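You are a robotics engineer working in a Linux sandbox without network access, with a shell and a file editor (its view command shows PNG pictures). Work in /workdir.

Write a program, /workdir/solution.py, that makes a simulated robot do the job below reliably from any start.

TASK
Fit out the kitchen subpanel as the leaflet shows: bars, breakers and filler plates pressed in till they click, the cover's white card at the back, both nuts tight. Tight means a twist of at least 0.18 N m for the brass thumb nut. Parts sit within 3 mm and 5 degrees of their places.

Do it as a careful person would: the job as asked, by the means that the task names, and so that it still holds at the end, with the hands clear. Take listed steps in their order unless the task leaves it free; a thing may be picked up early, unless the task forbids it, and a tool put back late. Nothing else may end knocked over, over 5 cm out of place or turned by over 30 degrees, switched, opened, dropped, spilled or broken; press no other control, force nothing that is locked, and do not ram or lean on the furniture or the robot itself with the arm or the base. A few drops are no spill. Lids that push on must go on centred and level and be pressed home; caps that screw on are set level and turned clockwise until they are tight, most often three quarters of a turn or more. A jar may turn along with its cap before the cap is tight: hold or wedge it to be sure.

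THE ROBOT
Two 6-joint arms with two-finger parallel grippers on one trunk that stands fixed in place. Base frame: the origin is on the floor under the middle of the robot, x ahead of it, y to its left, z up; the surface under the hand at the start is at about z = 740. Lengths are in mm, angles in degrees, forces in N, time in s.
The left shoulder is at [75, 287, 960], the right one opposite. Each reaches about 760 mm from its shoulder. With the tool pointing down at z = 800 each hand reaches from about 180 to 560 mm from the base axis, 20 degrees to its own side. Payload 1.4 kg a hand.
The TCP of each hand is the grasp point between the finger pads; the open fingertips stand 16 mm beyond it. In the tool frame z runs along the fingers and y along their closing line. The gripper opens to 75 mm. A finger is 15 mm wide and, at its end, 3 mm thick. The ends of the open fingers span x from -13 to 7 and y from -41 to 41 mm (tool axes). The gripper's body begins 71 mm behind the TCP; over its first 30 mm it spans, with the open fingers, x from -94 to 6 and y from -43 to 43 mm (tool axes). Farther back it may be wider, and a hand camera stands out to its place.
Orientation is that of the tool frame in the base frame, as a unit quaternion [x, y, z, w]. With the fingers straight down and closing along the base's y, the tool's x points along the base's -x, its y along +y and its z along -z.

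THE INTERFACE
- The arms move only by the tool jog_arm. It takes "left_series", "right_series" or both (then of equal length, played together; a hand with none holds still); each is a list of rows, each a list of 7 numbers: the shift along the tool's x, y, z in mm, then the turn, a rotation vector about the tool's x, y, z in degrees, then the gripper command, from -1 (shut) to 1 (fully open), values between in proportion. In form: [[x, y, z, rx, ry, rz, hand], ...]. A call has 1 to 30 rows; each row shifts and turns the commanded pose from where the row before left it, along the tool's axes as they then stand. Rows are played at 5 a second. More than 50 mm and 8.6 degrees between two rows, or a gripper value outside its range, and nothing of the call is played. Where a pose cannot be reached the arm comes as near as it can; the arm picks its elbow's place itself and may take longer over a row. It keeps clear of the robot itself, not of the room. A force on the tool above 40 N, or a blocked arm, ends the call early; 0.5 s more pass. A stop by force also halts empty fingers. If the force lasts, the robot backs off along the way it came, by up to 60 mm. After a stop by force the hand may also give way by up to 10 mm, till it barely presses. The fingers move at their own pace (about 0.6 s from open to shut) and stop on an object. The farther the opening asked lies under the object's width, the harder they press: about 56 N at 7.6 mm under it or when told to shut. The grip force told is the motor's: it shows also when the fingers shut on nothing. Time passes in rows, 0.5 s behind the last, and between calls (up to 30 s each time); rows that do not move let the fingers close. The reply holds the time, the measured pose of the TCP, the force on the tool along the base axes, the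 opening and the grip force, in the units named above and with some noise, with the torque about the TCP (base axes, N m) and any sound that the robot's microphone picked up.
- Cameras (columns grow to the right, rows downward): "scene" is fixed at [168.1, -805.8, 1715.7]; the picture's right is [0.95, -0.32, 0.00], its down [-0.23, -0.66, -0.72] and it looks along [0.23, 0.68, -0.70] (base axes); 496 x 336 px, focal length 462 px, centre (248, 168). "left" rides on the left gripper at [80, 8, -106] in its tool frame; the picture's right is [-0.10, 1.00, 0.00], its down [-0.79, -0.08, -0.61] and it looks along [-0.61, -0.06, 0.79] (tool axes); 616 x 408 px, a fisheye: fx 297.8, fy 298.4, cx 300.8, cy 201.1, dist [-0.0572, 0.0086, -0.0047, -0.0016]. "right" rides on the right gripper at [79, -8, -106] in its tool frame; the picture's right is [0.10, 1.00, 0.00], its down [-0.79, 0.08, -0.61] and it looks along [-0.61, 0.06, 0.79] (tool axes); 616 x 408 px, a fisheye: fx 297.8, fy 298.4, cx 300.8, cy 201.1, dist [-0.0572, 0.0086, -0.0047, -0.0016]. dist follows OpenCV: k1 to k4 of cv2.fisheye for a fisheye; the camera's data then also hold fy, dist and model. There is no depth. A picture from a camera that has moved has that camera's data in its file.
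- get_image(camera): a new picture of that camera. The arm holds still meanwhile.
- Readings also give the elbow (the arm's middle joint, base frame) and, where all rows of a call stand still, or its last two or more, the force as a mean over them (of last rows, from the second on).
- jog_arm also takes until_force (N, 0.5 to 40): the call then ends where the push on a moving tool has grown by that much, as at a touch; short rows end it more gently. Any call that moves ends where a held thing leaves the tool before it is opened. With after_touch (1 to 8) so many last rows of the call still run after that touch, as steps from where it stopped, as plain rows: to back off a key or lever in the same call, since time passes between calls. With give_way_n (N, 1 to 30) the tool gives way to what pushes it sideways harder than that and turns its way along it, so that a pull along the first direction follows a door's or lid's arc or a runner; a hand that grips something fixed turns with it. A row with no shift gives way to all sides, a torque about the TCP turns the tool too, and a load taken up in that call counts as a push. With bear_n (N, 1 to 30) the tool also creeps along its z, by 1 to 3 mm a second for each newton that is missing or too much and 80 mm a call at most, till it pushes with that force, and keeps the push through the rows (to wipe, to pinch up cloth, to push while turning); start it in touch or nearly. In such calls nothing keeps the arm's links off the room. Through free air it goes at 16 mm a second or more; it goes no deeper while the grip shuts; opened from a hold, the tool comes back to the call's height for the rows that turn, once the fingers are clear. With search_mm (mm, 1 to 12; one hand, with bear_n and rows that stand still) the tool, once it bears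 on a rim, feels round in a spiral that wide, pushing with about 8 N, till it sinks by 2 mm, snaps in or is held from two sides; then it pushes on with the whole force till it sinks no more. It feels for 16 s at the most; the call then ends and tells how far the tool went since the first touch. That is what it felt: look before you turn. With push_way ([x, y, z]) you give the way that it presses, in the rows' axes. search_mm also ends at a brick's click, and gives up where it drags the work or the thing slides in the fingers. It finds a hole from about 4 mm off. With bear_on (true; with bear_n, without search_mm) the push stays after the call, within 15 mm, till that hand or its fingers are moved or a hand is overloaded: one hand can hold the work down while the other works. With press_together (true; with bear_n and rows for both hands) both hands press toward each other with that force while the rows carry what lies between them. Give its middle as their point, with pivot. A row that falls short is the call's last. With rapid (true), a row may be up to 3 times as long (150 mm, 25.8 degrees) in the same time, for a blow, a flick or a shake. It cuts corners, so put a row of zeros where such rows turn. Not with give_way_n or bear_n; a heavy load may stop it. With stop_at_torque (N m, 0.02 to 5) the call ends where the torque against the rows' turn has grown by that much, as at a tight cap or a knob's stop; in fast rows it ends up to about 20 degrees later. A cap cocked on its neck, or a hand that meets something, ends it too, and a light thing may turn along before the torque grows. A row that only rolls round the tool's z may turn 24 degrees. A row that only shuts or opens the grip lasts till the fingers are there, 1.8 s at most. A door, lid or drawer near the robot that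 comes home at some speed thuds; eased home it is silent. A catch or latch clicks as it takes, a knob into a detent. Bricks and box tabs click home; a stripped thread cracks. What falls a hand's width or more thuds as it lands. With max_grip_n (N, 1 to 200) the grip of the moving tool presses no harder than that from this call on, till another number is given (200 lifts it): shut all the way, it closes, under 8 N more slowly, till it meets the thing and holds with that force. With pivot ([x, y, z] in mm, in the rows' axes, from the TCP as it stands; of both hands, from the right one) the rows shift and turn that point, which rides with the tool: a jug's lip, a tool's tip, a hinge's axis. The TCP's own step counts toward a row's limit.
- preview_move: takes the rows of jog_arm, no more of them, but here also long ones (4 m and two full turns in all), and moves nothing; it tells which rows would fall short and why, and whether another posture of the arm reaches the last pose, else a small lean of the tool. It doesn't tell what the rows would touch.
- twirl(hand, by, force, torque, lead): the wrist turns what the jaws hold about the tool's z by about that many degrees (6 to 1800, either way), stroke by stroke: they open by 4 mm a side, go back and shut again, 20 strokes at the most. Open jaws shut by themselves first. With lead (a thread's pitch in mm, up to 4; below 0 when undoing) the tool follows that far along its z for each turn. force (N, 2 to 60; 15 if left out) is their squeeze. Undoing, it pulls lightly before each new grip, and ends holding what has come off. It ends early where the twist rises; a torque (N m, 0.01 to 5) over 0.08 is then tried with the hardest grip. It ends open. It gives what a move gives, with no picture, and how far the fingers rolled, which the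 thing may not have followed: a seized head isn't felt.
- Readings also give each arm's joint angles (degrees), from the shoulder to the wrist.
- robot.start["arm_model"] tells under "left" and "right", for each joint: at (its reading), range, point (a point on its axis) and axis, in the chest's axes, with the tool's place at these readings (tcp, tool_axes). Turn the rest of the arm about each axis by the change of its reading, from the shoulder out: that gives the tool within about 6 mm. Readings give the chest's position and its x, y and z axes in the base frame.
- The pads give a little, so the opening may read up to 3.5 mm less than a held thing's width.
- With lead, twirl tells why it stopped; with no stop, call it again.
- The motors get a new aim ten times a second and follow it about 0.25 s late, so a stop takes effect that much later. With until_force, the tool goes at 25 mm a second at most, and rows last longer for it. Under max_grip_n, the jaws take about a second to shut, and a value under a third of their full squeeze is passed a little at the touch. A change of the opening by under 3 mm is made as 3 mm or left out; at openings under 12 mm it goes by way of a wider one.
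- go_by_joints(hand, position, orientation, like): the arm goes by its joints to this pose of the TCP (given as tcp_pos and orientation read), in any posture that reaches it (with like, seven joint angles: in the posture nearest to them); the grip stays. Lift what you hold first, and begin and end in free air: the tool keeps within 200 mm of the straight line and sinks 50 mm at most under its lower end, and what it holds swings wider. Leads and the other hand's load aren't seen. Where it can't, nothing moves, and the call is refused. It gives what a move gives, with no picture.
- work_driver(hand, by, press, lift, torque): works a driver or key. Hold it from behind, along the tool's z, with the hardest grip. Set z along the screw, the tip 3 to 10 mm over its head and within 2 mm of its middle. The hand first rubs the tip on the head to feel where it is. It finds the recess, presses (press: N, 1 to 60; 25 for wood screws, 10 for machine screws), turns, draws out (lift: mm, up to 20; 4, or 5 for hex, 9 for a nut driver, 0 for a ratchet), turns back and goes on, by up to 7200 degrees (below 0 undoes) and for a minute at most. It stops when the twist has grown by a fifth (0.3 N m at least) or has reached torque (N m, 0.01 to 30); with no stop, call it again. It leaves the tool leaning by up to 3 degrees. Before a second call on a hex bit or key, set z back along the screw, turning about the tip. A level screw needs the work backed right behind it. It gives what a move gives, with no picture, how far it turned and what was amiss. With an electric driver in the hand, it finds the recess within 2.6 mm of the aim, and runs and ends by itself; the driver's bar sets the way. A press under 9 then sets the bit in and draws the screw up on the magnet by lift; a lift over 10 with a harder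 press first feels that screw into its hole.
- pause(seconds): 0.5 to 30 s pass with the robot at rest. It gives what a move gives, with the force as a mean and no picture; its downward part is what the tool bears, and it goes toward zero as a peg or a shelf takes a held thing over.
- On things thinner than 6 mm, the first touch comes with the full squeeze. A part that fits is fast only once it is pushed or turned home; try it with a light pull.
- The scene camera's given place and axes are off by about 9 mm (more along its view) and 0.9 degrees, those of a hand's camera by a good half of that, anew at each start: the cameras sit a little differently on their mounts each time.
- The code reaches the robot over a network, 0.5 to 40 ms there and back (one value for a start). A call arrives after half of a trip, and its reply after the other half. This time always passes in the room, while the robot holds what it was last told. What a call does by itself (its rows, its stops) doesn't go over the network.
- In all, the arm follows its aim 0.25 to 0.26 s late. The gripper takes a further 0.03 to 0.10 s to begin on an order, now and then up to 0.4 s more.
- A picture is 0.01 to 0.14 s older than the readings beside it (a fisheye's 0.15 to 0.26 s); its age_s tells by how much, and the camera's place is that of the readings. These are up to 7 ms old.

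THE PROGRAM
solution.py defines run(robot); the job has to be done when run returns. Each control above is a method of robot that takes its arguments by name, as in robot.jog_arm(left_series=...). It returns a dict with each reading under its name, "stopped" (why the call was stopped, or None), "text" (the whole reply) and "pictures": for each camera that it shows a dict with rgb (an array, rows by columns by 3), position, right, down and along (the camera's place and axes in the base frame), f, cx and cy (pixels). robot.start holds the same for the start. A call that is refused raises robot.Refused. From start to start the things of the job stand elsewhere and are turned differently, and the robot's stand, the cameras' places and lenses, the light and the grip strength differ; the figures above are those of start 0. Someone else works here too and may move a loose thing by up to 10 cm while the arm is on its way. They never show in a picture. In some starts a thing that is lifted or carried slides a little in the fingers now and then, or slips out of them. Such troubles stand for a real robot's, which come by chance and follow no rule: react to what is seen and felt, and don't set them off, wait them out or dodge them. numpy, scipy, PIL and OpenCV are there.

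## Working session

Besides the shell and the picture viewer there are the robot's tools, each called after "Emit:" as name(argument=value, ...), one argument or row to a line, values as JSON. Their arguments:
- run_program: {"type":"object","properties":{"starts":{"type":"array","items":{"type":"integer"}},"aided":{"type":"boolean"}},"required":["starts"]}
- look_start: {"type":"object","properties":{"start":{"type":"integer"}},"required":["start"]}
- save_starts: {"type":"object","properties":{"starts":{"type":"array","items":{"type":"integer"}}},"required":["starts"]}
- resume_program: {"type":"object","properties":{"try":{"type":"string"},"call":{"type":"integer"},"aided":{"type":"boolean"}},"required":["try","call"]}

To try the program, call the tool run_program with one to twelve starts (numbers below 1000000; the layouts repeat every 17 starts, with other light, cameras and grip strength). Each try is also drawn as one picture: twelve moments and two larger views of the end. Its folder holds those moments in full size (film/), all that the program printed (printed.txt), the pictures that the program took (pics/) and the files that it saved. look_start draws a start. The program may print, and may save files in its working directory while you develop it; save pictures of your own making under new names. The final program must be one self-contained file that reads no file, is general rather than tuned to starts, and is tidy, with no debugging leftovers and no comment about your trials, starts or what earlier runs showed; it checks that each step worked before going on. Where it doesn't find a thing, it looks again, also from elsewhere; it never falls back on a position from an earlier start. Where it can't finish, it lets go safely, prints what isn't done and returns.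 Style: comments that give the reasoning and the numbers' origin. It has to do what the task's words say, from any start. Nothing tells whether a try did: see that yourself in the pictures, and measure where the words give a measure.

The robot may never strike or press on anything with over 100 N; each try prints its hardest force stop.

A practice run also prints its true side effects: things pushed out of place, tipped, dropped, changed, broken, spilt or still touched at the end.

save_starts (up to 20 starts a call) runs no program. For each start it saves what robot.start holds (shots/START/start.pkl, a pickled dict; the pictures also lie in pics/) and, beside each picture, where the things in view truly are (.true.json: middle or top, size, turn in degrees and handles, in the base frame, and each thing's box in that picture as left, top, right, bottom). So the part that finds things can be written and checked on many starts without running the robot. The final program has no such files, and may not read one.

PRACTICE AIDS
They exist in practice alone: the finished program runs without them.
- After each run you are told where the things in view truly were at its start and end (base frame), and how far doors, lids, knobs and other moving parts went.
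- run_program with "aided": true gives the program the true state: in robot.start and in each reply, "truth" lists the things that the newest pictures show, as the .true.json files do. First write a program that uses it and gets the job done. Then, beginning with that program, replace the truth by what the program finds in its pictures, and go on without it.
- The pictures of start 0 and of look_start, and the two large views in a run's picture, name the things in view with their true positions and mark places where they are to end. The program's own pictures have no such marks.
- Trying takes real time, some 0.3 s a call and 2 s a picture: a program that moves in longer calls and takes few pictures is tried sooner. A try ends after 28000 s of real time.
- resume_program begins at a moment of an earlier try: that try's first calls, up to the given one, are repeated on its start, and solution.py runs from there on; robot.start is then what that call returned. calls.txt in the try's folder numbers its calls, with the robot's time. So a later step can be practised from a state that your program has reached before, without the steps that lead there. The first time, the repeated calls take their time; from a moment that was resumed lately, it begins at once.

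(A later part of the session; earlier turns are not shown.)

```bash
cd /workdir; ls; wc -l src/*.py tools/*.py
```

```text
pics
runs
shots
solution.py
src
start0
tools
v
   151 src/10_geometry.py
    99 src/20_shapes.py
   114 src/30_models.py
   221 src/40_vision.py
   170 src/45_search.py
   113 src/50_belief.py
   205 src/60_arm.py
   207 src/70_world.py
   277 src/80_plan.py
   191 src/85_handle.py
   188 src/90_job.py
    12 tools/an.py
    40 tools/armfit.py
    34 tools/armfit2.py
    48 tools/ba.py
    66 tools/base.py
    15 tools/col0.py
    25 tools/col1.py
    26 tools/col2.py
    26 tools/crops.py
    21 tools/dev.py
    23 tools/dev0.py
    81 tools/dev_old.py
   101 tools/eng.py
    61 tools/finger.py
    49 tools/fit0.py
    22 tools/kin0.py
     7 tools/leaf.py
    56 tools/models.py
    12 tools/mont.py
    23 tools/rect.py
  1936 tools/sol.py
    16 tools/sv.py
    18 tools/t1.py
     5 tools/t10.py
    18 tools/t11.py
    18 tools/t12.py
    27 tools/t13.py
    20 tools/t14.py
    14 tools/t15.py
    42 tools/t16.py
    24 tools/t17.py
    11 tools/t18.py
     8 tools/t2.py
    15 tools/t3.py
     4 tools/t4.py
    19 tools/t5.py
    17 tools/t6.py
    11 tools/t7.py
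    15 tools/t8.py
    34 tools/t9.py
    90 tools/trace.py
    40 tools/x1.py
    41 tools/x2.py
    31 tools/x3.py
    43 tools/x4.py
    18 tools/x5.py
    12 tools/x6.py
    22 tools/x7.py
  5253 total
```

```bash
cd /workdir; cat src/10_geometry.py src/20_shapes.py src/30_models.py
```

```text
import collections
import functools
import itertools

import cv2
import numpy as np
from scipy.spatial import ConvexHull
from scipy.spatial.transform import Rotation

# ---------------------------------------------------------------------------------------------
# Poses (4 x 4 matrices, mm and degrees; most helpers take stacks of them as well)
# ---------------------------------------------------------------------------------------------

X, Y, Z = 0, 1, 2
TABLE = 740.0  # height of the bench top in the base frame, from the robot's description


def shift(x=0.0, y=0.0, z=0.0):
    x, y, z = np.broadcast_arrays(x, y, z)
    pose = np.tile(np.eye(4), x.shape + (1, 1))
    pose[..., 0, 3], pose[..., 1, 3], pose[..., 2, 3] = x, y, z
    return pose


def turn(axis, degrees):
    angle = np.radians(degrees)
    i, j = (axis + 1) % 3, (axis + 2) % 3
    pose = np.tile(np.eye(4), np.shape(angle) + (1, 1))
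    pose[..., i, i] = pose[..., j, j] = np.cos(angle)
    pose[..., j, i] = np.sin(angle)
    pose[..., i, j] = -pose[..., j, i]
    return pose


def make_pose(rotation, position):
    pose = shift(*np.moveaxis(position, -1, 0))
    pose[..., :3, :3] = rotation
    return pose


def inverse(pose):
    result = pose.copy()
    result[..., :3, :3] = np.swapaxes(pose[..., :3, :3], -1, -2)
    result[..., :3, 3:] = -result[..., :3, :3] @ pose[..., :3, 3:]
    return result


def carry(pose, points):
    """Points of a frame (n x 3, or a single one) in the frame that the pose is given in."""
    points = np.asarray(points)
    if points.ndim == 1:
        return pose[..., :3, :3] @ points + pose[..., :3, 3]
    return points @ np.swapaxes(pose[..., :3, :3], -1, -2) + pose[..., None, :3, 3]


def nudge(step, about=(0.0, 0.0, 0.0)):
    """The motion made of a shift step[:3] and a turn step[3:] (radians) round a point."""
    rotation = Rotation.from_rotvec(step[..., 3:].reshape(-1, 3)).as_matrix().reshape(*step.shape[:-1], 3, 3)
    return make_pose(rotation, step[..., :3] + about - rotation @ about)


def step_of(motion, about=(0.0, 0.0, 0.0)):
    """The inverse of nudge."""
    return np.r_[carry(motion, about) - about, Rotation.from_matrix(motion[:3, :3]).as_rotvec()]


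def gap(a, b, about=(0.0, 0.0, 0.0)):
    """Distance (mm) and angle (degrees) between two poses, at a point of their frame."""
    step = step_of(inverse(a) @ b, about)
    return np.linalg.norm(step[:3]), np.degrees(np.linalg.norm(step[3:]))


def between(start, end, mm, degrees):
    """Poses on the straight way to the end, no farther apart than that."""
    count = int(max(np.divide(gap(start, end), (mm, degrees)))) + 1
    return list(start @ nudge(np.outer(np.arange(1, count + 1) / count, step_of(inverse(start) @ end))))


def twist_map(pose, about):
    """6 x 6 matrix that takes a small step in a frame's own axes to the same step round a base point."""
    rotation = pose[:3, :3]
    return np.block([[rotation, np.cross(pose[:3, 3] - about, rotation.T).T], [np.zeros((3, 3)), rotation]])


def spread(mm, degrees):
    """Covariance of a step with these standard deviations (one number or one for each axis)."""
    return np.diag(np.r_[np.broadcast_to(mm, 3), np.radians(np.broadcast_to(degrees, 3))] ** 2)


def unit(vectors):
    return vectors / (np.linalg.norm(vectors, axis=-1, keepdims=True) + 1e-12)


def heading(vector):
    return np.degrees(np.arctan2(vector[..., 1], vector[..., 0]))


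DOWN = turn(Y, 180)  # the tool pointing straight down and closing along the base's y

# ---------------------------------------------------------------------------------------------
# The arms' geometry, as robot.start["arm_model"] gives it (its third joint never moves)
# ---------------------------------------------------------------------------------------------

SIDES = {"left": 1, "right": -1}
JOINT_AXES = (Z, Y, Y, Y, X, Z)
LINKS = shift(*np.array([[0, 0, 0], [20, 0, 0], [0, 0, 264], [245, 0, 60], [0, 0, -74], [0, 0, 0]], float).T)
FLANGE = shift(-44, 0, -166.3) @ DOWN
JOINT_LOW = np.array([-140, -88, -70, -178, -88, -118])  # the elbow is kept 6 degrees short of stretched
JOINT_HIGH = np.array([140, 118, 85, -2, 88, 118])


def arm_base(side):
    return shift(60, 300 * SIDES[side], 960)


def joint_frames(base, angles):
    frames = []
    for link, axis, angle in zip(LINKS, JOINT_AXES, np.moveaxis(angles, -1, 0)):
        base = base @ link @ turn(axis, angle)
        frames.append(base)
    return frames


def tool_pose(base, angles):
    return joint_frames(base, angles)[-1] @ FLANGE


def joint_angles(base, tool, longest=np.inf):
    """Inverse kinematics with the elbow up; a pose out of reach gets a stretched elbow, or one of the longest span."""
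    wrist = inverse(base) @ tool @ inverse(FLANGE)
    swing = heading(wrist[..., :3, 3])
    wrist = turn(Z, -swing) @ wrist
    pitch = np.arctan2(wrist[..., 0, 2], wrist[..., 2, 2])
    out, up = wrist[..., 0, 3] - 20 + 74 * np.sin(pitch), wrist[..., 2, 3] + 74 * np.cos(pitch)
    upper, fore, span = 264, np.hypot(245, 60), np.minimum(np.hypot(out, up), longest)
    shoulder = np.arctan2(out, up) - np.arccos(np.clip((upper**2 + span**2 - fore**2) / (2 * upper * span), -1, 1))
    elbow = np.arctan2(245, -60) - np.arccos(np.clip((upper**2 + fore**2 - span**2) / (2 * upper * fore), -1, 1))
    lean, roll = -np.arcsin(np.clip(wrist[..., 1, 2], -1, 1)), np.arctan2(wrist[..., 1, 0], wrist[..., 1, 1])
    return np.stack([swing, *np.degrees([shoulder, elbow, pitch - shoulder - elbow, lean, roll])], -1)


def joint_room(angles):
    """Degrees left to the nearest joint limit. The elbow's count a third: nearly stretched, it gains little reach by them."""
    return np.minimum((angles - JOINT_LOW) / (1, 1, 3, 1, 1, 1), JOINT_HIGH - angles).min(-1)


def within_reach(base, tool):
    """The pose itself if the arm reaches it, else one nearby that it does (515 mm is the span at the elbow's limit)."""
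    return tool_pose(base, np.clip(joint_angles(base, tool, 515), JOINT_LOW, JOINT_HIGH))


# ---------------------------------------------------------------------------------------------
# Shapes: unions of convex solids, used for drawing expected edges and for clearance checks
# ---------------------------------------------------------------------------------------------

ANY, WOOD, PLY, BLACK, GREY, WHITE, STEEL, COPPER, BRASS, RED, GREEN, BLUE, YELLOW = range(13)


def box(material, *spans):
    """A box from three spans; a single number a stands for -a to a."""
    spans = [(-span, span) if np.isscalar(span) else span for span in spans]
    return material, np.array(list(itertools.product(*spans)), float)


def rod(material, x, y, radius, heights, sides=8):
    angles = (np.arange(sides) + 0.5) * 2 * np.pi / sides
    radius = radius * 2 / (1 + np.cos(np.pi / sides))  # so that the polygon's mean radius is the circle's
    return material, np.array([(x + radius * np.cos(a), y + radius * np.sin(a), z) for z in heights for a in angles])


class Shape:
    """Solids' face planes, and points every few mm along those of their edges that lie on the outside."""

    def __init__(self, solids, pitch=2.0):
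        self.solids = [corners for _, corners in solids]
        self.corners = np.vstack(self.solids)
        self.materials = np.array([material for material, _ in solids])
        planes, samples, first, self.faces = [], [], 0, []
        for material, corners in solids:
            hull = ConvexHull(corners)
            self.faces += [(material, corners[three], plane[:3]) for three, plane in zip(hull.simplices, hull.equations)]
            planes.append(np.unique(np.round(hull.equations, 5) + 0.0, axis=0))
            for face, corner in itertools.product(range(len(hull.simplices)), range(3)):
                other = hull.neighbors[face, corner]
                normals = hull.equations[[face, other], :3]
                if other > face and normals[0] @ normals[1] < 0.9999:
                    a, b = np.delete(hull.simplices[face], corner)
                    length = np.linalg.norm(corners[a] - corners[b])
                    count = max(1, int(length / (pitch if length < 80 else 2 * pitch)))
                    samples += [(first + a, first + b, (k + 0.5) / count, *normals.ravel()) for k in range(count)]
            first += len(corners)
        self.planes = np.vstack(planes).astype(np.float32)
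        self.plane_solid = np.repeat(np.arange(len(solids)), [len(p) for p in planes])
        self.first_plane = np.searchsorted(self.plane_solid, np.arange(len(solids)))
        samples = np.array(samples)
        self.ends, self.along = samples[:, :2].astype(int), samples[:, 2:3]
        starts, ends = self.corners[self.ends.T]
        points = starts + self.along * (ends - starts)
        outside = self.distance(points) > -0.03
        self.ends, self.along = self.ends[outside], self.along[outside]
        self.points, self.tangents = points[outside], unit(ends - starts)[outside]
        self.normals = samples[outside, 3:].reshape(-1, 2, 3)
        self.low, self.high = self.corners.min(0), self.corners.max(0)
        self.middle = (self.low + self.high) / 2
        self.radius = np.linalg.norm(self.corners - self.middle, axis=1).max()

    def distance(self, points):
        """Signed distance of points from the shape (on the short side near its edges)."""
        heights = self.planes[:, :3] @ points.T.astype(np.float32) + self.planes[:, 3:]
        return np.maximum.reduceat(heights, self.first_plane).min(0)

    def cast(self, origin, rays):
        """Depth, material and normal where rays from one origin first meet the shape."""
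        slope = self.planes[:, :3] @ rays.T.astype(np.float32)
        slope[slope == 0] = 1e-9
        depth = -(self.planes @ np.append(origin, 1).astype(np.float32))[:, None] / slope
        entry = np.where(slope < 0, depth, np.float32(-1e9))
        near = np.maximum.reduceat(entry, self.first_plane)
        far = np.minimum.reduceat(np.where(slope > 0, depth, np.float32(1e9)), self.first_plane)
        near[(near > far) | (near < 0)] = np.inf
        solid = near.argmin(0)
        face = np.where(self.plane_solid[:, None] == solid, entry, np.float32(-2e9)).argmax(0)
        return near.min(0), self.materials[solid], self.planes[face, :3]


class Body:
    """A shape at a pose."""

    def __init__(self, shape, pose):
        self.shape, self.pose = shape, pose


def cast(origin, rays, bodies):
    """Depth, index of the body, material and normal of the first hit of each ray."""
    depth, index = np.full(len(rays), 1e6), np.full(len(rays), -1)
    material, normal = np.full(len(rays), ANY), np.zeros((len(rays), 3))
    for number, body in enumerate(bodies):
        pose = body.pose
        middle = carry(pose, body.shape.middle) - origin
        tangent = middle @ middle - body.shape.radius**2
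        near = np.arange(len(rays)) if tangent < 0 else np.flatnonzero(rays @ middle > np.sqrt(tangent))
        if len(near):
            hit, stuff, facing = body.shape.cast(carry(inverse(pose), origin), rays[near] @ pose[:3, :3])
            first = hit < depth[near]
            near = near[first]
            depth[near], index[near], material[near] = hit[first], number, stuff[first]
            normal[near] = facing[first] @ pose[:3, :3].T
    return depth, index, material, normal


# The kit's parts, measured in hand-camera pictures. Each frame has z up from the foot; in the
# enclosure and the cover x runs from slot 1 to slot 10 and y points to the back (the bus side).

SLOT_PITCH = 19.0
STUD = np.array([112.0, 80.0])  # one stud stands here, the other opposite
RIM = 55.5  # height of the enclosure's wall
BOARD = 9.0  # thickness of the carrier's board


def enclosure_solids():
    solids = [box(GREY, 135, 105, (0, 2)), box(BLACK, 98.3, 39.5, (1, 8.5)), box(COPPER, 94.5, (16, 34.5), (3, 9.3))]
    for k in (-1, 1):
        solids += [
            box(GREY, 135, (103 * k, 105 * k), (0, RIM)),
            box(GREY, (133 * k, 135 * k), 105, (0, RIM)),
            box(ANY, 135.02, (104.9 * k, 105.02 * k), (0.02, RIM - 0.02)),  # outside, the walls mirror the bench
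            box(ANY, (134.9 * k, 135.02 * k), 105.02, (0.02, RIM - 0.02)),
            box(GREY, (100 * k, 134 * k), (68.5 * k, 104 * k), (RIM - 3, RIM)),
            box(BLACK, 98.5, (39.7 * k, 43.3 * k), (1, 14.5)),
            rod(GREEN, 40 * k, -66, 1.8, (1, 9.7)),
            rod(WHITE, 56 * k, 66, 1.8, (1, 9.7)),
            rod(STEEL, *(STUD * k), 3, (RIM - 1, 71)),
        ]
    stabs = (np.arange(10) - 4.5) * SLOT_PITCH
    return solids + [box(COPPER, (x - 0.8, x + 0.8), (18.4, 32), (4, 17.7)) for x in stabs]


def cover_solids():
    sheet = (0, 2.5)
    solids = [box(WHITE, 95.2, (34.2, 83), (1, 2.6)), box(YELLOW, (-10, 70), (-87, -53), (1, 2.6))]
    for k in (-1, 1):
        solids += [
            box(GREY, 139, (22 * k, 109 * k), sheet),
            box(GREY, (95.3 * k, 139 * k), 109, sheet),
            rod(BLACK, 120 * k, 0, 8.6, (1, 23), 16),
            rod(BLACK, 120 * k, 0, 10.6, (22, 26), 16),
            rod(ANY, *(STUD * k), 4, (-0.05, 2.55), 12),  # a hole, drawn as a patch of unknown colour
        ]
    return solids


def breaker_solids(colour, poles):
    half = poles * SLOT_PITCH / 2 - 0.7
    solids = [
        box(BLACK, half, 38, (0, 43.8)),
        box(colour, half + 0.05, 20.9, (43, 57.6)),
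        box(colour, half - 3.2, (3.3, 10.7), (57, 67)),
    ]
    for x in (np.arange(poles) - (poles - 1) / 2) * SLOT_PITCH:
        solids += [rod(BRASS, x, -29.2, 3.7, (43, 44.8)), box(BRASS, (x - 3.8, x + 3.8), (-38.1, -37), (25, 36.6))]
    return solids


def bar_solids(colour, metal, hole):
    return [
        box(colour, hole + 7, 8, (0, 7.4)),
        box(colour, hole - 8.3, 7.9, (1, 12.7)),
        box(metal, hole - 10, 6.1, (12, 22)),
        *[rod(ANY, k * hole, 0, 2.25, (-0.05, 7.45)) for k in (-1, 1)],
    ]


def filler_solids():
    return [box(WHITE, 8.8, 24.4, (7, 15)), box(WHITE, 8, 21, (0, 8))]


def nut_solids():
    return [rod(BRASS, 0, 0, 8.5, (0, 7), 16), rod(BRASS, 0, 0, 12.6, (6, 16), 24), rod(BLACK, 0, 0, 2.9, (-0.05, 16.05))]


CELLS = np.array([(-95, 88), (-95, 20), (-95, -35), (-95, -90), (15, 98), (15, 45), (15, -8)])  # the carrier's, for breakers


def carrier_solids():
    solids = [box(PLY, 155, 125, (0, BOARD))]
    for (x, y), half in zip(CELLS, [21.5] + 6 * [12]):
        solids += [box(PLY, (x - 25, x + 25), (rib - 1.5, rib + 1.5), (1, 17)) for rib in (y - half, y + half)]
    return solids


def leaflet_solids():
    """An A3 card that leans back over its flat foot."""
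    return [(WHITE, carry(turn(Y, 27.5), box(WHITE, (0, 2), 210, (0, 297))[1])), box(WHITE, (2, 140), 210, (-1, 1))]


# A finger's cross-sections in the tool frame (z, x from, x to, y from, y to; y from its pad),
# measured in side views of one hand by the other: a wedge whose back slopes away from the camera.
FINGER = np.array([
    [15.3, -4.8, 6.0, 0, 2.75], [0.3, -18.2, 6.15, 0, 5.3], [-11.4, -28.5, 6.3, 0.7, 7.25],
    [-29.7, -44.9, 6.45, 1.9, 14.65], [-45, -58.5, 6.6, 2.8, 20.8], [-52, -94, 6.6, 4, 23], [-71, -94, 6.6, 4, 23],
])
FINGER_TIP = FINGER[0, 0]


def finger_solids(sign):
    rings = [[(x, sign * y, row[0]) for x in row[1:3] for y in row[3:]] for row in FINGER]
    return [(BLACK, np.array(a + b)) for a, b in zip(rings, rings[1:])]


FINGERS = {sign: Shape(finger_solids(sign), 3.0) for sign in (-1, 1)}
PALM = Shape([
    box(BLACK, (-94, 6), 43, (-101, -71)),
    rod(BLACK, -44, 0, 30, (-200, -100)),
    box(BLACK, (-15, 70), 14, (-135, -115)),  # the camera's stalk
    box(BLACK, (70, 98), 20, (-138, -116)),  # its body
    box(BLACK, (72, 88), 16, (-116, -102)),  # its lens
], 8.0)
SHOULDER_PLATE = Shape([box(BLACK, (-50, 174), 434, (790, 852))])  # the trunk's top, which both arms stand on


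def finger_poses(opening):
    return [(FINGERS[sign], shift(y=sign * opening / 2)) for sign in (-1, 1)]
```

```bash
cd /workdir; cat src/40_vision.py src/45_search.py
```

```text
# ---------------------------------------------------------------------------------------------
# Pictures
# ---------------------------------------------------------------------------------------------

# A colour is told by ln(red / green), ln(blue / green) and ln(brightness), less the bench top's,
# which takes out the camera's tint and exposure. These are the materials' means, measured so.
COLOURS = np.array([
    [0, 0, 0], [0, 0, -0.05], [-0.04, 0.06, 0.05], [-0.05, 0.17, -1.1], [-0.11, 0.23, -0.28], [-0.09, 0.19, 0.17],
    [-0.06, 0.16, -0.25], [0.4, -0.15, -0.65], [0.12, -0.38, -0.38], [0.75, 0.12, -0.72], [-0.55, -0.23, -0.76],
    [-0.4, 0.66, -0.55], [0.06, -0.9, -0.38],
])
BENCH_COLOUR = np.array([0.13, -0.24, 5.0])  # its usual value, where the estimate starts
GRIPPER_OUTLINE = np.array([(110, 285), (500, 285), (500, 350), (450, 408), (160, 408), (110, 350)])  # in pixels


def colour_features(image):
    logs = np.log(image + 8)
    return np.dstack([logs[..., 0] - logs[..., 1], logs[..., 2] - logs[..., 1], logs.mean(-1)])


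def material_scores(features):
    """Per pixel and material, the log likelihood less that of the likeliest material."""
    scores = np.zeros(features.shape[:2] + (len(COLOURS),), np.float32)
    warm = np.array([0.035, -0.05, -0.2])  # shade is lit by the wood, so it is darker and warmer
    for material in range(WOOD, len(COLOURS)):
        pale = np.append(COLOURS[material, :2] - COLOURS[GREY, :2], 0) * 0.2  # gloss and print wash a colour out
        cover = np.diag([0.03, 0.03, 0.3]) ** 2 + np.outer(warm, warm) + np.outer(pale, pale)
        whiten = np.linalg.inv(np.linalg.cholesky(cover))
        off = cv2.transform(features, np.c_[whiten, -whiten @ COLOURS[material]].astype(np.float32))
        squares = cv2.transform(off * off, np.ones((1, 3), np.float32))
        scores[..., material] = np.log(np.linalg.det(whiten)) - 5 * np.log1p(squares / 7)  # Student's t
    scores[..., 1:] -= scores[..., 1:].max(-1, keepdims=True)
    return np.maximum(scores, -6).astype(np.float16)


class View:
    """One picture of a hand camera, with what the arm read when it was taken."""

    def __init__(self, picture, arm):
        self.arm, self.opening, self.slack = arm, arm.opening, arm.slack.copy()
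        axes = Rotation.from_matrix(np.array([picture["right"], picture["down"], picture["along"]]).T).as_matrix()
        self.read = make_pose(axes, picture["position"]) @ inverse(arm.given_mount)
        self.angles = joint_angles(arm.base, self.read)
        self.focal, self.centre = np.float32([[picture["f"], picture["fy"]], [picture["cx"], picture["cy"]]])
        self.lens = np.float32([*picture["dist"][::-1], 1])
        self.image = cv2.GaussianBlur(picture["rgb"].astype(np.float32), (0, 0), 0.6)
        rows, columns = np.indices(self.image.shape[:2])
        clear = (np.hypot(columns - self.centre[0], rows - self.centre[1]) < 290).astype(np.uint8)  # the image circle
        cv2.fillPoly(clear, [GRIPPER_OUTLINE.astype(np.int32)], 0)
        self.clear = cv2.erode(clear, np.ones((7, 7), np.uint8), borderValue=0) > 0
        features = colour_features(self.image)
        arm.learn_bench_colour(features[self.clear][::7])
        self.scores = material_scores(features - arm.bench_colour.astype(np.float32))

    @property
    def pose(self):
        return self.arm.true_pose(self.read, self.slack) @ self.arm.mount

    def grid(self):
        """Rays through every other pixel."""
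        rows, columns = self.clear.shape
        return np.float32(self.rays(np.mgrid[0.5:columns:2, 0.5:rows:2].T.reshape(-1, 2)))

    def fingers(self):
        """The fingers in the camera's frame."""
        return [Body(shape, inverse(self.arm.mount) @ pose) for shape, pose in finger_poses(self.opening)]

    def project(self, points):
        """Pixels of points in the camera's frame (OpenCV's fisheye model)."""
        radius = np.hypot(points[..., 0], points[..., 1]) + 1e-9
        angle = np.minimum(np.arctan2(radius, points[..., 2]), 1.3)
        return self.centre + self.focal * points[..., :2] * (angle * np.polyval(self.lens, angle**2) / radius)[..., None]

    def rays(self, pixels):
        flat = (pixels - self.centre) / self.focal
        angle = radius = np.linalg.norm(flat, axis=-1, keepdims=True) + 1e-9
        for _ in range(6):
            angle = np.minimum(radius / np.polyval(self.lens, angle**2), 1.3)
        return np.concatenate([flat / radius * np.sin(angle), np.cos(angle)], -1)

    def cells(self, pixels):
        """Row and column indices of pixels, kept inside the picture."""
        cells = np.clip(np.rint(pixels).astype(int), 0, np.array(self.clear.shape[::-1]) - 1)
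        return cells[..., 1], cells[..., 0]


class Edges:
    """The points on a body's edges that a view should show, with the materials on either side.

    The body and the others, which hide it or lie behind it, are given in the camera's frame.
    """

    def __init__(self, view, body, others, most=400):
        shape, rotation = body.shape, body.pose[:3, :3]
        points = carry(body.pose, shape.points)
        facing = np.einsum("nki,ni->nk", shape.normals @ rotation.T, points) < 0
        smooth = facing.all(1) & (np.einsum("ni,ni->n", *shape.normals.transpose(1, 0, 2)) > 0.6)
        pixels = view.project(points)
        chosen = np.flatnonzero(facing.any(1) & ~smooth & view.clear[view.cells(pixels)])
        chosen = np.random.default_rng(0).permutation(chosen)[: 2 * most]
        points, pixels, depth = points[chosen], pixels[chosen], np.linalg.norm(points[chosen], axis=1)
        run = view.project(points + shape.tangents[chosen] @ rotation.T) - pixels
        across = unit(run[:, ::-1] * (-1, 1))
        # Rays just beside the edge tell whether it shows; those 2 px off, whether another edge blurs it.
        beside = view.rays(pixels + np.array([-2.2, -0.4, 0.4, 2.2])[:, None, None] * across)
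        hit, index, material, normal = (
            values.reshape(4, len(chosen), *values.shape[1:])
            for values in cast(np.zeros(3), beside.reshape(-1, 3), [body, *others])
        )
        alike = (material[1:] == material[:-1]) & (index[1:] == index[:-1])
        alike &= (np.sum(normal[1:] * normal[:-1], -1) > 0.6) | (index[1:] < 0)
        shown = ((index[1:3] == 0) & (np.abs(hit[1:3] - depth) < 4)).any(0) & (hit[1:3].min(0) > depth - 4)
        shown &= ~alike[1] | (np.abs(hit[1] - hit[2]) > 5)
        shown &= np.linalg.norm(run, axis=1) * depth / view.focal[0] > 0.3  # not seen end on
        self.view, self.samples, self.pixels, self.across = view, chosen[shown], pixels[shown], across[shown]
        self.materials, self.depth, points = material[1:3, shown], depth[shown], points[shown]
        self.trust = np.where((alike[0] & alike[2])[shown], 1.0, 0.35)
        self.trust *= np.where(self.materials[0] == self.materials[1], 0.4, 1.0)  # told by shading alone
        self.line = np.unique(shape.ends[self.samples] @ (10000, 1), return_inverse=True)[1]
        # Pixels across the edge for each mm of shift and radian of turn round the body's middle.
        self.pull = np.stack([((view.project(points + 0.01 * axis) - self.pixels) * self.across).sum(1)
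                              for axis in rotation.T], 1) / 0.01
        self.jacobian = np.hstack([self.pull, np.cross(shape.points[self.samples] - shape.middle, self.pull)])

    def scan(self, reach):
        """Offsets across the edges, every half pixel, how edge-like (0 to 1) each is, and its exact place."""
        offsets = np.arange(-reach - 1, reach + 1.1, 0.5)
        line = self.pixels[:, None] + offsets[:, None] * self.across[:, None]
        along = self.across[:, None, ::-1] * (-1, 1)
        colours = sum(cv2.remap(self.view.image, (line + k * along).astype(np.float32), None, cv2.INTER_LINEAR,
                                borderMode=cv2.BORDER_REPLICATE) for k in (-1, 0, 1)) / 3
        slope = np.linalg.norm(colours[:, 2:] - colours[:, :-2], axis=2)
        before, slope, after = slope[:, :-2], slope[:, 1:-1], slope[:, 2:]
        offsets, line = offsets[2:-2], line[:, 2:-2]
        places = offsets + 0.25 * (before - after) / np.minimum(before - 2 * slope + after, -1e-6)
        strength = slope**2 / (slope**2 + 50) * ((slope >= before) & (slope > after))  # grain gives slopes up to 4
        fit = [[np.float32(self.view.scores[(*self.view.cells(line + side * self.across[:, None]), material[:, None])])
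                for material in self.materials] for side in (-2, 2)]
        right_way = fit[0][0] + fit[1][1] - fit[0][1] - fit[1][0]
        strength *= np.exp(0.17 * (fit[0][0] + fit[1][1]) + 0.3 * np.clip(right_way, -3, 0))
        return offsets, strength, places


def search_step(edges, offsets, strength, mean, cover):
    """The step that lays the most edge points on edges, by sampling ever closer round the best."""
    random = np.random.default_rng(1)
    root, weight = np.linalg.cholesky(cover), edges.trust * min(0.5, 120 / edges.trust.sum())
    base, pixels = edges.jacobian @ mean, edges.jacobian @ root
    centre, scatter = np.zeros(6), 1.4 * np.eye(6)
    for _ in range(7):
        blur = max(0.7, 0.25 * np.sqrt(np.mean(np.sum((pixels @ scatter) ** 2, 1))))
        table = blur_peaks(strength, blur)
        trials = centre + random.standard_normal((500, 6)) @ scatter.T
        trials[0] = centre
        columns = np.clip(np.rint((base + trials @ pixels.T - offsets[0]) * 2).astype(int), 0, len(offsets) - 1)
        worth = table[np.arange(len(base)), columns] @ weight - 0.25 * np.sum(trials**2, 1)
        best = trials[np.argsort(-worth)[:20]]
        centre, scatter = best.mean(0), np.linalg.cholesky(1.5 * np.cov(best.T) + 1e-6 * np.eye(6))
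    return mean + root @ centre


def blur_peaks(strength, blur):
    """Each peak widened to a tent of its own height, falling to nothing over about 2.5 blurs."""
    table, fall = strength.copy(), np.exp(-0.35 / blur)
    for k in range(1, table.shape[1]):
        np.maximum(table[:, k], fall * table[:, k - 1], out=table[:, k])
        np.maximum(table[:, -k - 1], fall * table[:, -k], out=table[:, -k - 1])
    return table


class Fit:
    """A body laid onto the edges of a picture, starting from a pose whose error has a known covariance.

    step is the correction in the body's frame; information and pull are the normal equations that
    the picture adds; match is the share of the expected edges that were found, and size their number.
    """

    def __init__(self, view, body, others, cover, sift=None):
        self.step, self.match, self.size = np.zeros(6), 0.0, 0.0
        self.information, self.pull = np.zeros((6, 6)), np.zeros(6)
        stiffness, doubt = np.linalg.inv(cover), cover
        for _ in range(4):
            edges = Edges(view, Body(body.shape, body.pose @ nudge(self.step, body.shape.middle)), others)
            if sift:
                edges.trust *= sift(edges)
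            if edges.trust.sum() < 4:
                self.match = self.size = 0.0
                return
            scatter = np.sqrt(np.einsum("ni,ij,nj->n", edges.jacobian, doubt, edges.jacobian))
            offsets, strength, places = edges.scan(int(np.clip(3 * np.percentile(scatter, 80) + 2, 4, 26)))
            step = np.zeros(6)
            if np.percentile(scatter, 80) > 1.0:
                step = search_step(edges, offsets, strength, step, doubt)
            step = self.refine(edges, strength, places, step, stiffness)
            self.step = step_of(nudge(self.step) @ nudge(step))
            self.edges = edges
            if np.percentile(np.abs(edges.jacobian @ step), 90) < 1.0:
                break
            doubt = np.linalg.inv(stiffness + self.information / 30)
        self.surprise = self.step @ stiffness @ self.step

    def refine(self, edges, strength, places, step, stiffness):
        jacobian, rows = edges.jacobian, np.arange(len(strength))
        # The points of one edge share its error (0.2 px, and 0.2 mm in the model), so an edge counts as two.
        variance = 0.2**2 + (0.2 * edges.view.focal[0] / edges.depth) ** 2
        for width in (1.6, 1.2, 0.9, 0.7, 0.6, 0.6):
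            off = places - (jacobian @ step)[:, None]
            nearest = (strength / (1 + (off / width / 1.5) ** 2)).argmax(1)
            found, off = strength[rows, nearest], off[rows, nearest]
            weight = edges.trust * found / (1 + (off / width) ** 2) ** 2
            weight /= 0.3**2 + variance * np.bincount(edges.line, weight)[edges.line] / 2
            self.information = jacobian.T @ (jacobian * weight[:, None])
            self.pull = jacobian.T @ (weight * off) + self.information @ (self.step + step)
            step = np.linalg.solve(self.information + stiffness, self.pull) - self.step
        self.size = edges.trust.sum()
        self.match = edges.trust @ (found / (1 + (off / 1.2) ** 4)) / self.size
        self.off, self.weight = off, weight
        return step


# ---------------------------------------------------------------------------------------------
# Finding a thing anywhere: guess many poses, and keep the one whose colours explain the most
# ---------------------------------------------------------------------------------------------


@functools.cache
class Dots:
    """About so many points on a shape's outside. Small patches of a colour tell the most, so they get more."""

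    WAYS = carry(turn(Z, 137.5 * np.arange(200)) @ turn(Y, np.degrees(np.arccos(np.linspace(1, -1, 200)))), (0, 0, 1))

    def __init__(self, shape, count):
        materials, corners, normals = (np.array(column) for column in zip(*shape.faces))
        areas = np.linalg.norm(np.cross(corners[:, 1] - corners[:, 0], corners[:, 2] - corners[:, 0]), axis=1) / 2
        face = np.searchsorted(np.cumsum(areas) / areas.sum(), (np.arange(12000) + 0.5) / 12000)
        points = np.einsum("nk,nki->ni", np.random.default_rng(0).dirichlet((1, 1, 1), len(face)), corners[face])
        outside = (shape.distance(points + 0.02 * normals[face]) > 0) & (materials[face] != ANY)
        points, normals, materials = points[outside], normals[face[outside]], materials[face[outside]]
        # Of these many, take again and again the one that is farthest from all taken; it stands for those nearest to it.
        density = np.bincount(materials)[materials, None] ** -0.2
        places = np.float32(np.c_[np.c_[points, normals * shape.radius / np.sqrt(count) * 3] * density, 1000 * materials])
        kept, apart, nearest = [], np.full(len(places), np.inf), np.zeros(len(places), int)
        for number in range(count):
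            kept.append(apart.argmax())
            squares = np.einsum("ni,ni->n", *[places - places[kept[-1]]] * 2)
            nearest[squares < apart], apart = number, np.minimum(apart, squares)
        share = np.bincount(nearest)
        middles = np.transpose([np.bincount(nearest, column) / share for column in points.T])
        middles -= normals[kept] * np.sum((middles - points[kept]) * normals[kept], 1, keepdims=True)
        self.points, self.normals, self.materials = np.float32(middles), np.float32(normals[kept]), materials[kept]
        self.areas, self.middle = np.float32(share * areas.sum() / len(face)), shape.middle
        self.open = np.ones((len(self.WAYS), len(kept)), np.float32)  # for a camera 350 mm away in each of the ways
        for row, camera in zip(self.open, shape.middle + 350 * self.WAYS):
            front = np.sum((camera - self.points) * self.normals, 1) > 0
            rays = self.points[front] - camera
            row[front] = shape.cast(camera, unit(rays))[0] > np.linalg.norm(rays, axis=1) - 0.5

    def unhidden(self, cameras):
        """How far each dot is clear of the shape's other parts, for cameras at these places in its frame."""
        weights = np.maximum(np.float32(unit(cameras - self.middle) @ self.WAYS.T) - 0.965, 0)  # ways within 15 degrees
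        used = weights.any(0)
        return cv2.gemm(weights[:, used] / weights.sum(1, keepdims=True), self.open[used], 1, None, 0)


class Evidence:
    """What a view shows of a kind of thing, beyond the bare wood and the bodies that are placed already."""

    POOR = -3.5  # all scores below this count alike: the pixel shows something else

    def __init__(self, view, bodies, kind):
        self.view, self.pose = view, view.pose
        rows, columns = view.clear.shape
        bodies = [Body(body.shape, inverse(self.pose) @ body.pose) for body in bodies] + view.fingers()
        depth, index, material, _ = cast(np.zeros(3), view.grid, bodies)
        material[(index < 0) | (material == PLY)] = WOOD
        depth, material = (cv2.resize(np.float32(values).reshape(rows // 2, -1), (columns, rows), interpolation=cv2.INTER_NEAREST)
                           for values in (depth, material))
        self.depth, self.backdrop = view.clear * depth, np.full((rows, columns), self.POOR, np.float32)
        for stuff in (WOOD, PLY, *np.unique(material[::2, ::2]).astype(int)):
            near = cv2.dilate(np.uint8(material == (WOOD if stuff == PLY else stuff)), np.ones((3, 3), np.uint8)) > 0
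            self.backdrop[near] = np.maximum(self.backdrop[near], view.scores[near, stuff])
        if not kind.large:  # patches of its colour that are far larger than the thing are floor or furniture
            window, open_ = [int(4 * kind.shape.radius * view.focal[0] / max(self.pose[Z, 3] - TABLE, 100))] * 2, self.depth > 150
            excess = np.maximum(view.scores[..., kind.key] - self.backdrop, 0) * open_
            self.backdrop += np.minimum(excess, 1.5 * cv2.blur(excess, window) / (cv2.blur(np.float32(open_), window) + 0.05))

    def gains(self, points, materials):
        """How much better these materials at these points (camera frame) fit than the backdrop; which of them show."""
        rows, columns = self.view.cells(self.view.project(points))
        shown = self.depth[rows, columns] > np.sqrt(np.einsum("...i,...i", points, points)) - 4
        scores = np.maximum(np.float32(self.view.scores[rows, columns, materials]), self.POOR)
        return shown * (scores - self.backdrop[rows, columns]), shown

    def worth(self, poses, dots):
        """For each pose of a shape, the gains summed over the pixels that it covers, and their number."""
        poses = np.float32(inverse(self.pose) @ poses)
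        points = carry(poses, dots.points)
        cameras = inverse(poses)[:, :3, 3]
        facing = np.maximum(cameras @ dots.normals.T - np.sum(dots.points * dots.normals, 1), 0)
        pixels = facing * dots.areas * dots.unhidden(cameras) * self.view.focal[0] ** 2
        pixels /= np.einsum("kni,kni->kn", points, points) ** 1.5
        gains, shown = self.gains(points, dots.materials)
        return np.array([(gains * pixels).sum(1), (shown * pixels).sum(1)])


def worth(evidence, poses, dots):
    return sum(piece.worth(poses, dots) for piece in evidence)


def in_work_area(points):
    """Ahead of the robot's own table, and no farther from it than the leaflet stands."""
    return (points[..., X] > 170) & (points[..., X] < 900) & (np.abs(points[..., Y]) < 850)


def guesses(evidence, kind, floors, count=2000):
    """Poses at rest on one of these floors that put a spot of the kind's key colour on a pixel of that colour."""
    random, dots = np.random.default_rng(0), Dots(kind.shape, 400)
    spots, normals = dots.points[dots.materials == kind.key], dots.normals[dots.materials == kind.key]
    cameras, rays = [], []
    for piece in evidence:
        score = piece.view.scores[..., kind.key]
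        rows, columns = np.nonzero((score > -1) & (score > piece.backdrop + 1) & (piece.depth > 0))
        rays.append(piece.view.rays(np.c_[columns, rows]) @ piece.pose[:3, :3].T)
        cameras.append(np.tile(piece.pose[:3, 3], (len(rows), 1)))
    cameras, rays = np.vstack(cameras), np.vstack(rays)
    usable = np.flatnonzero((rays[:, Z] < -0.2) & in_work_area(cameras + rays * (TABLE + 20 - cameras[:, Z:]) / rays[:, Z:]))
    if not len(usable):
        return np.zeros((0, 4, 4))
    pixel, spot, rest = (random.choice(among, 20 * count) for among in (usable, len(spots), len(kind.rests)))
    cameras, rays, poses = cameras[pixel], rays[pixel], turn(Z, random.uniform(0, 360, 20 * count)) @ kind.rests[rest]
    spots, normals = (np.einsum("nij,nj->ni", poses[:, :3, :3], values[spot]) for values in (spots, normals))
    heights = spots[:, Z] + poses[:, Z, 3] + random.choice(floors, 20 * count)
    points = cameras + rays * ((heights - cameras[:, Z]) / rays[:, Z])[:, None]
    poses[:, :3, 3] = points - spots
    # The spot has to face the camera, and the other views should show its colour at that point too.
    agree = sum(piece.gains(carry(inverse(piece.pose), points), kind.key)[0] for piece in evidence)
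    agree = np.where((np.sum(normals * rays, 1) < 0) & in_work_area(points), agree, -np.inf)
    return poses[np.argsort(-agree * random.uniform(0.3, 1, len(agree)))[:count]]


def climb(evidence, shape, pose, cover, dots=400, trials=80, rounds=6):
    """The pose that explains the most, within about this covariance, by sampling ever closer round the best."""
    random, root = np.random.default_rng(0), np.linalg.cholesky(cover)
    centre, scatter = np.zeros(6), np.eye(6)
    for _ in range(rounds):
        steps = centre + random.standard_normal((trials, 6)) @ scatter.T
        gain, pixels = worth(evidence, pose @ nudge(steps @ root.T, shape.middle), Dots(shape, dots))
        best = steps[np.argsort(0.004 * pixels.mean() * np.sum(steps**2, 1) - gain)[: trials // 7]] - centre
        # Scatter is taken round the old centre, so that it stays wide along the way that it is going.
        centre, scatter = centre + best.mean(0), np.linalg.cholesky(0.8 * best.T @ best / len(best) + 0.2 * scatter @ scatter.T)
    return pose @ nudge(root @ centre, shape.middle)


def ranked(evidence, shape, poses, dots):
    """The poses and their gains, the best first."""
    gains = worth(evidence, np.array(poses), Dots(shape, dots))[0]
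    return np.array(poses)[np.argsort(-gains)], -np.sort(-gains)


def unlike(kind, poses, most):
    """Indices of the first so many poses that differ clearly from all before them."""
    left, picked = np.arange(len(poses)), []
    while len(left) and len(picked) < most:
        picked.append(left[0])
        left = left[~kind.alike(poses[left], poses[left[0]])]
    return picked


def nearest_views(evidence, shape, pose, most=6):
    pixels = np.array([piece.worth(pose[None], Dots(shape, 120))[1, 0] for piece in evidence])
    return [evidence[k] for k in np.argsort(-pixels)[: np.clip(np.count_nonzero(pixels), 1, most)]]


def candidates(evidence, kind, poses):
    """Breed from these poses; gives the few that explain nearly the most, with their gains."""
    random, shape, root = np.random.default_rng(0), kind.shape, np.linalg.cholesky(kind.slack)
    poses = ranked(evidence, shape, poses, 120)[0]
    for scale in (1.2, 1.0, 0.8, 0.6):
        parents = poses[unlike(kind, poses, 16)]
        poses = parents[:, None] @ nudge(random.standard_normal((len(parents), 24, 6)) @ root.T * scale, shape.middle)
        # A box looks much the same after a quarter or half turn, so the best is tried in all such ways.
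        poses = ranked(evidence, shape, [*parents, *poses.reshape(-1, 4, 4), *parents[0] @ kind.turns], 120)[0]
    poses, gains = ranked(evidence, shape, poses[unlike(kind, poses, 8)], 400)
    poses = [climb(nearest_views(evidence, shape, pose), shape, pose, kind.slack / 2)
             for pose in poses[gains >= gains[0] - abs(gains[0]) / 3][:5]]
    best = ranked(evidence, shape, poses, 1200)[0][0]
    poses, gains = ranked(evidence, shape, [*poses, *best @ kind.turns], 1200)
    return [(poses[k], gains[k]) for k in unlike(kind, poses, 5) if gains[k] >= gains[0] - abs(gains[0]) / 7]
```

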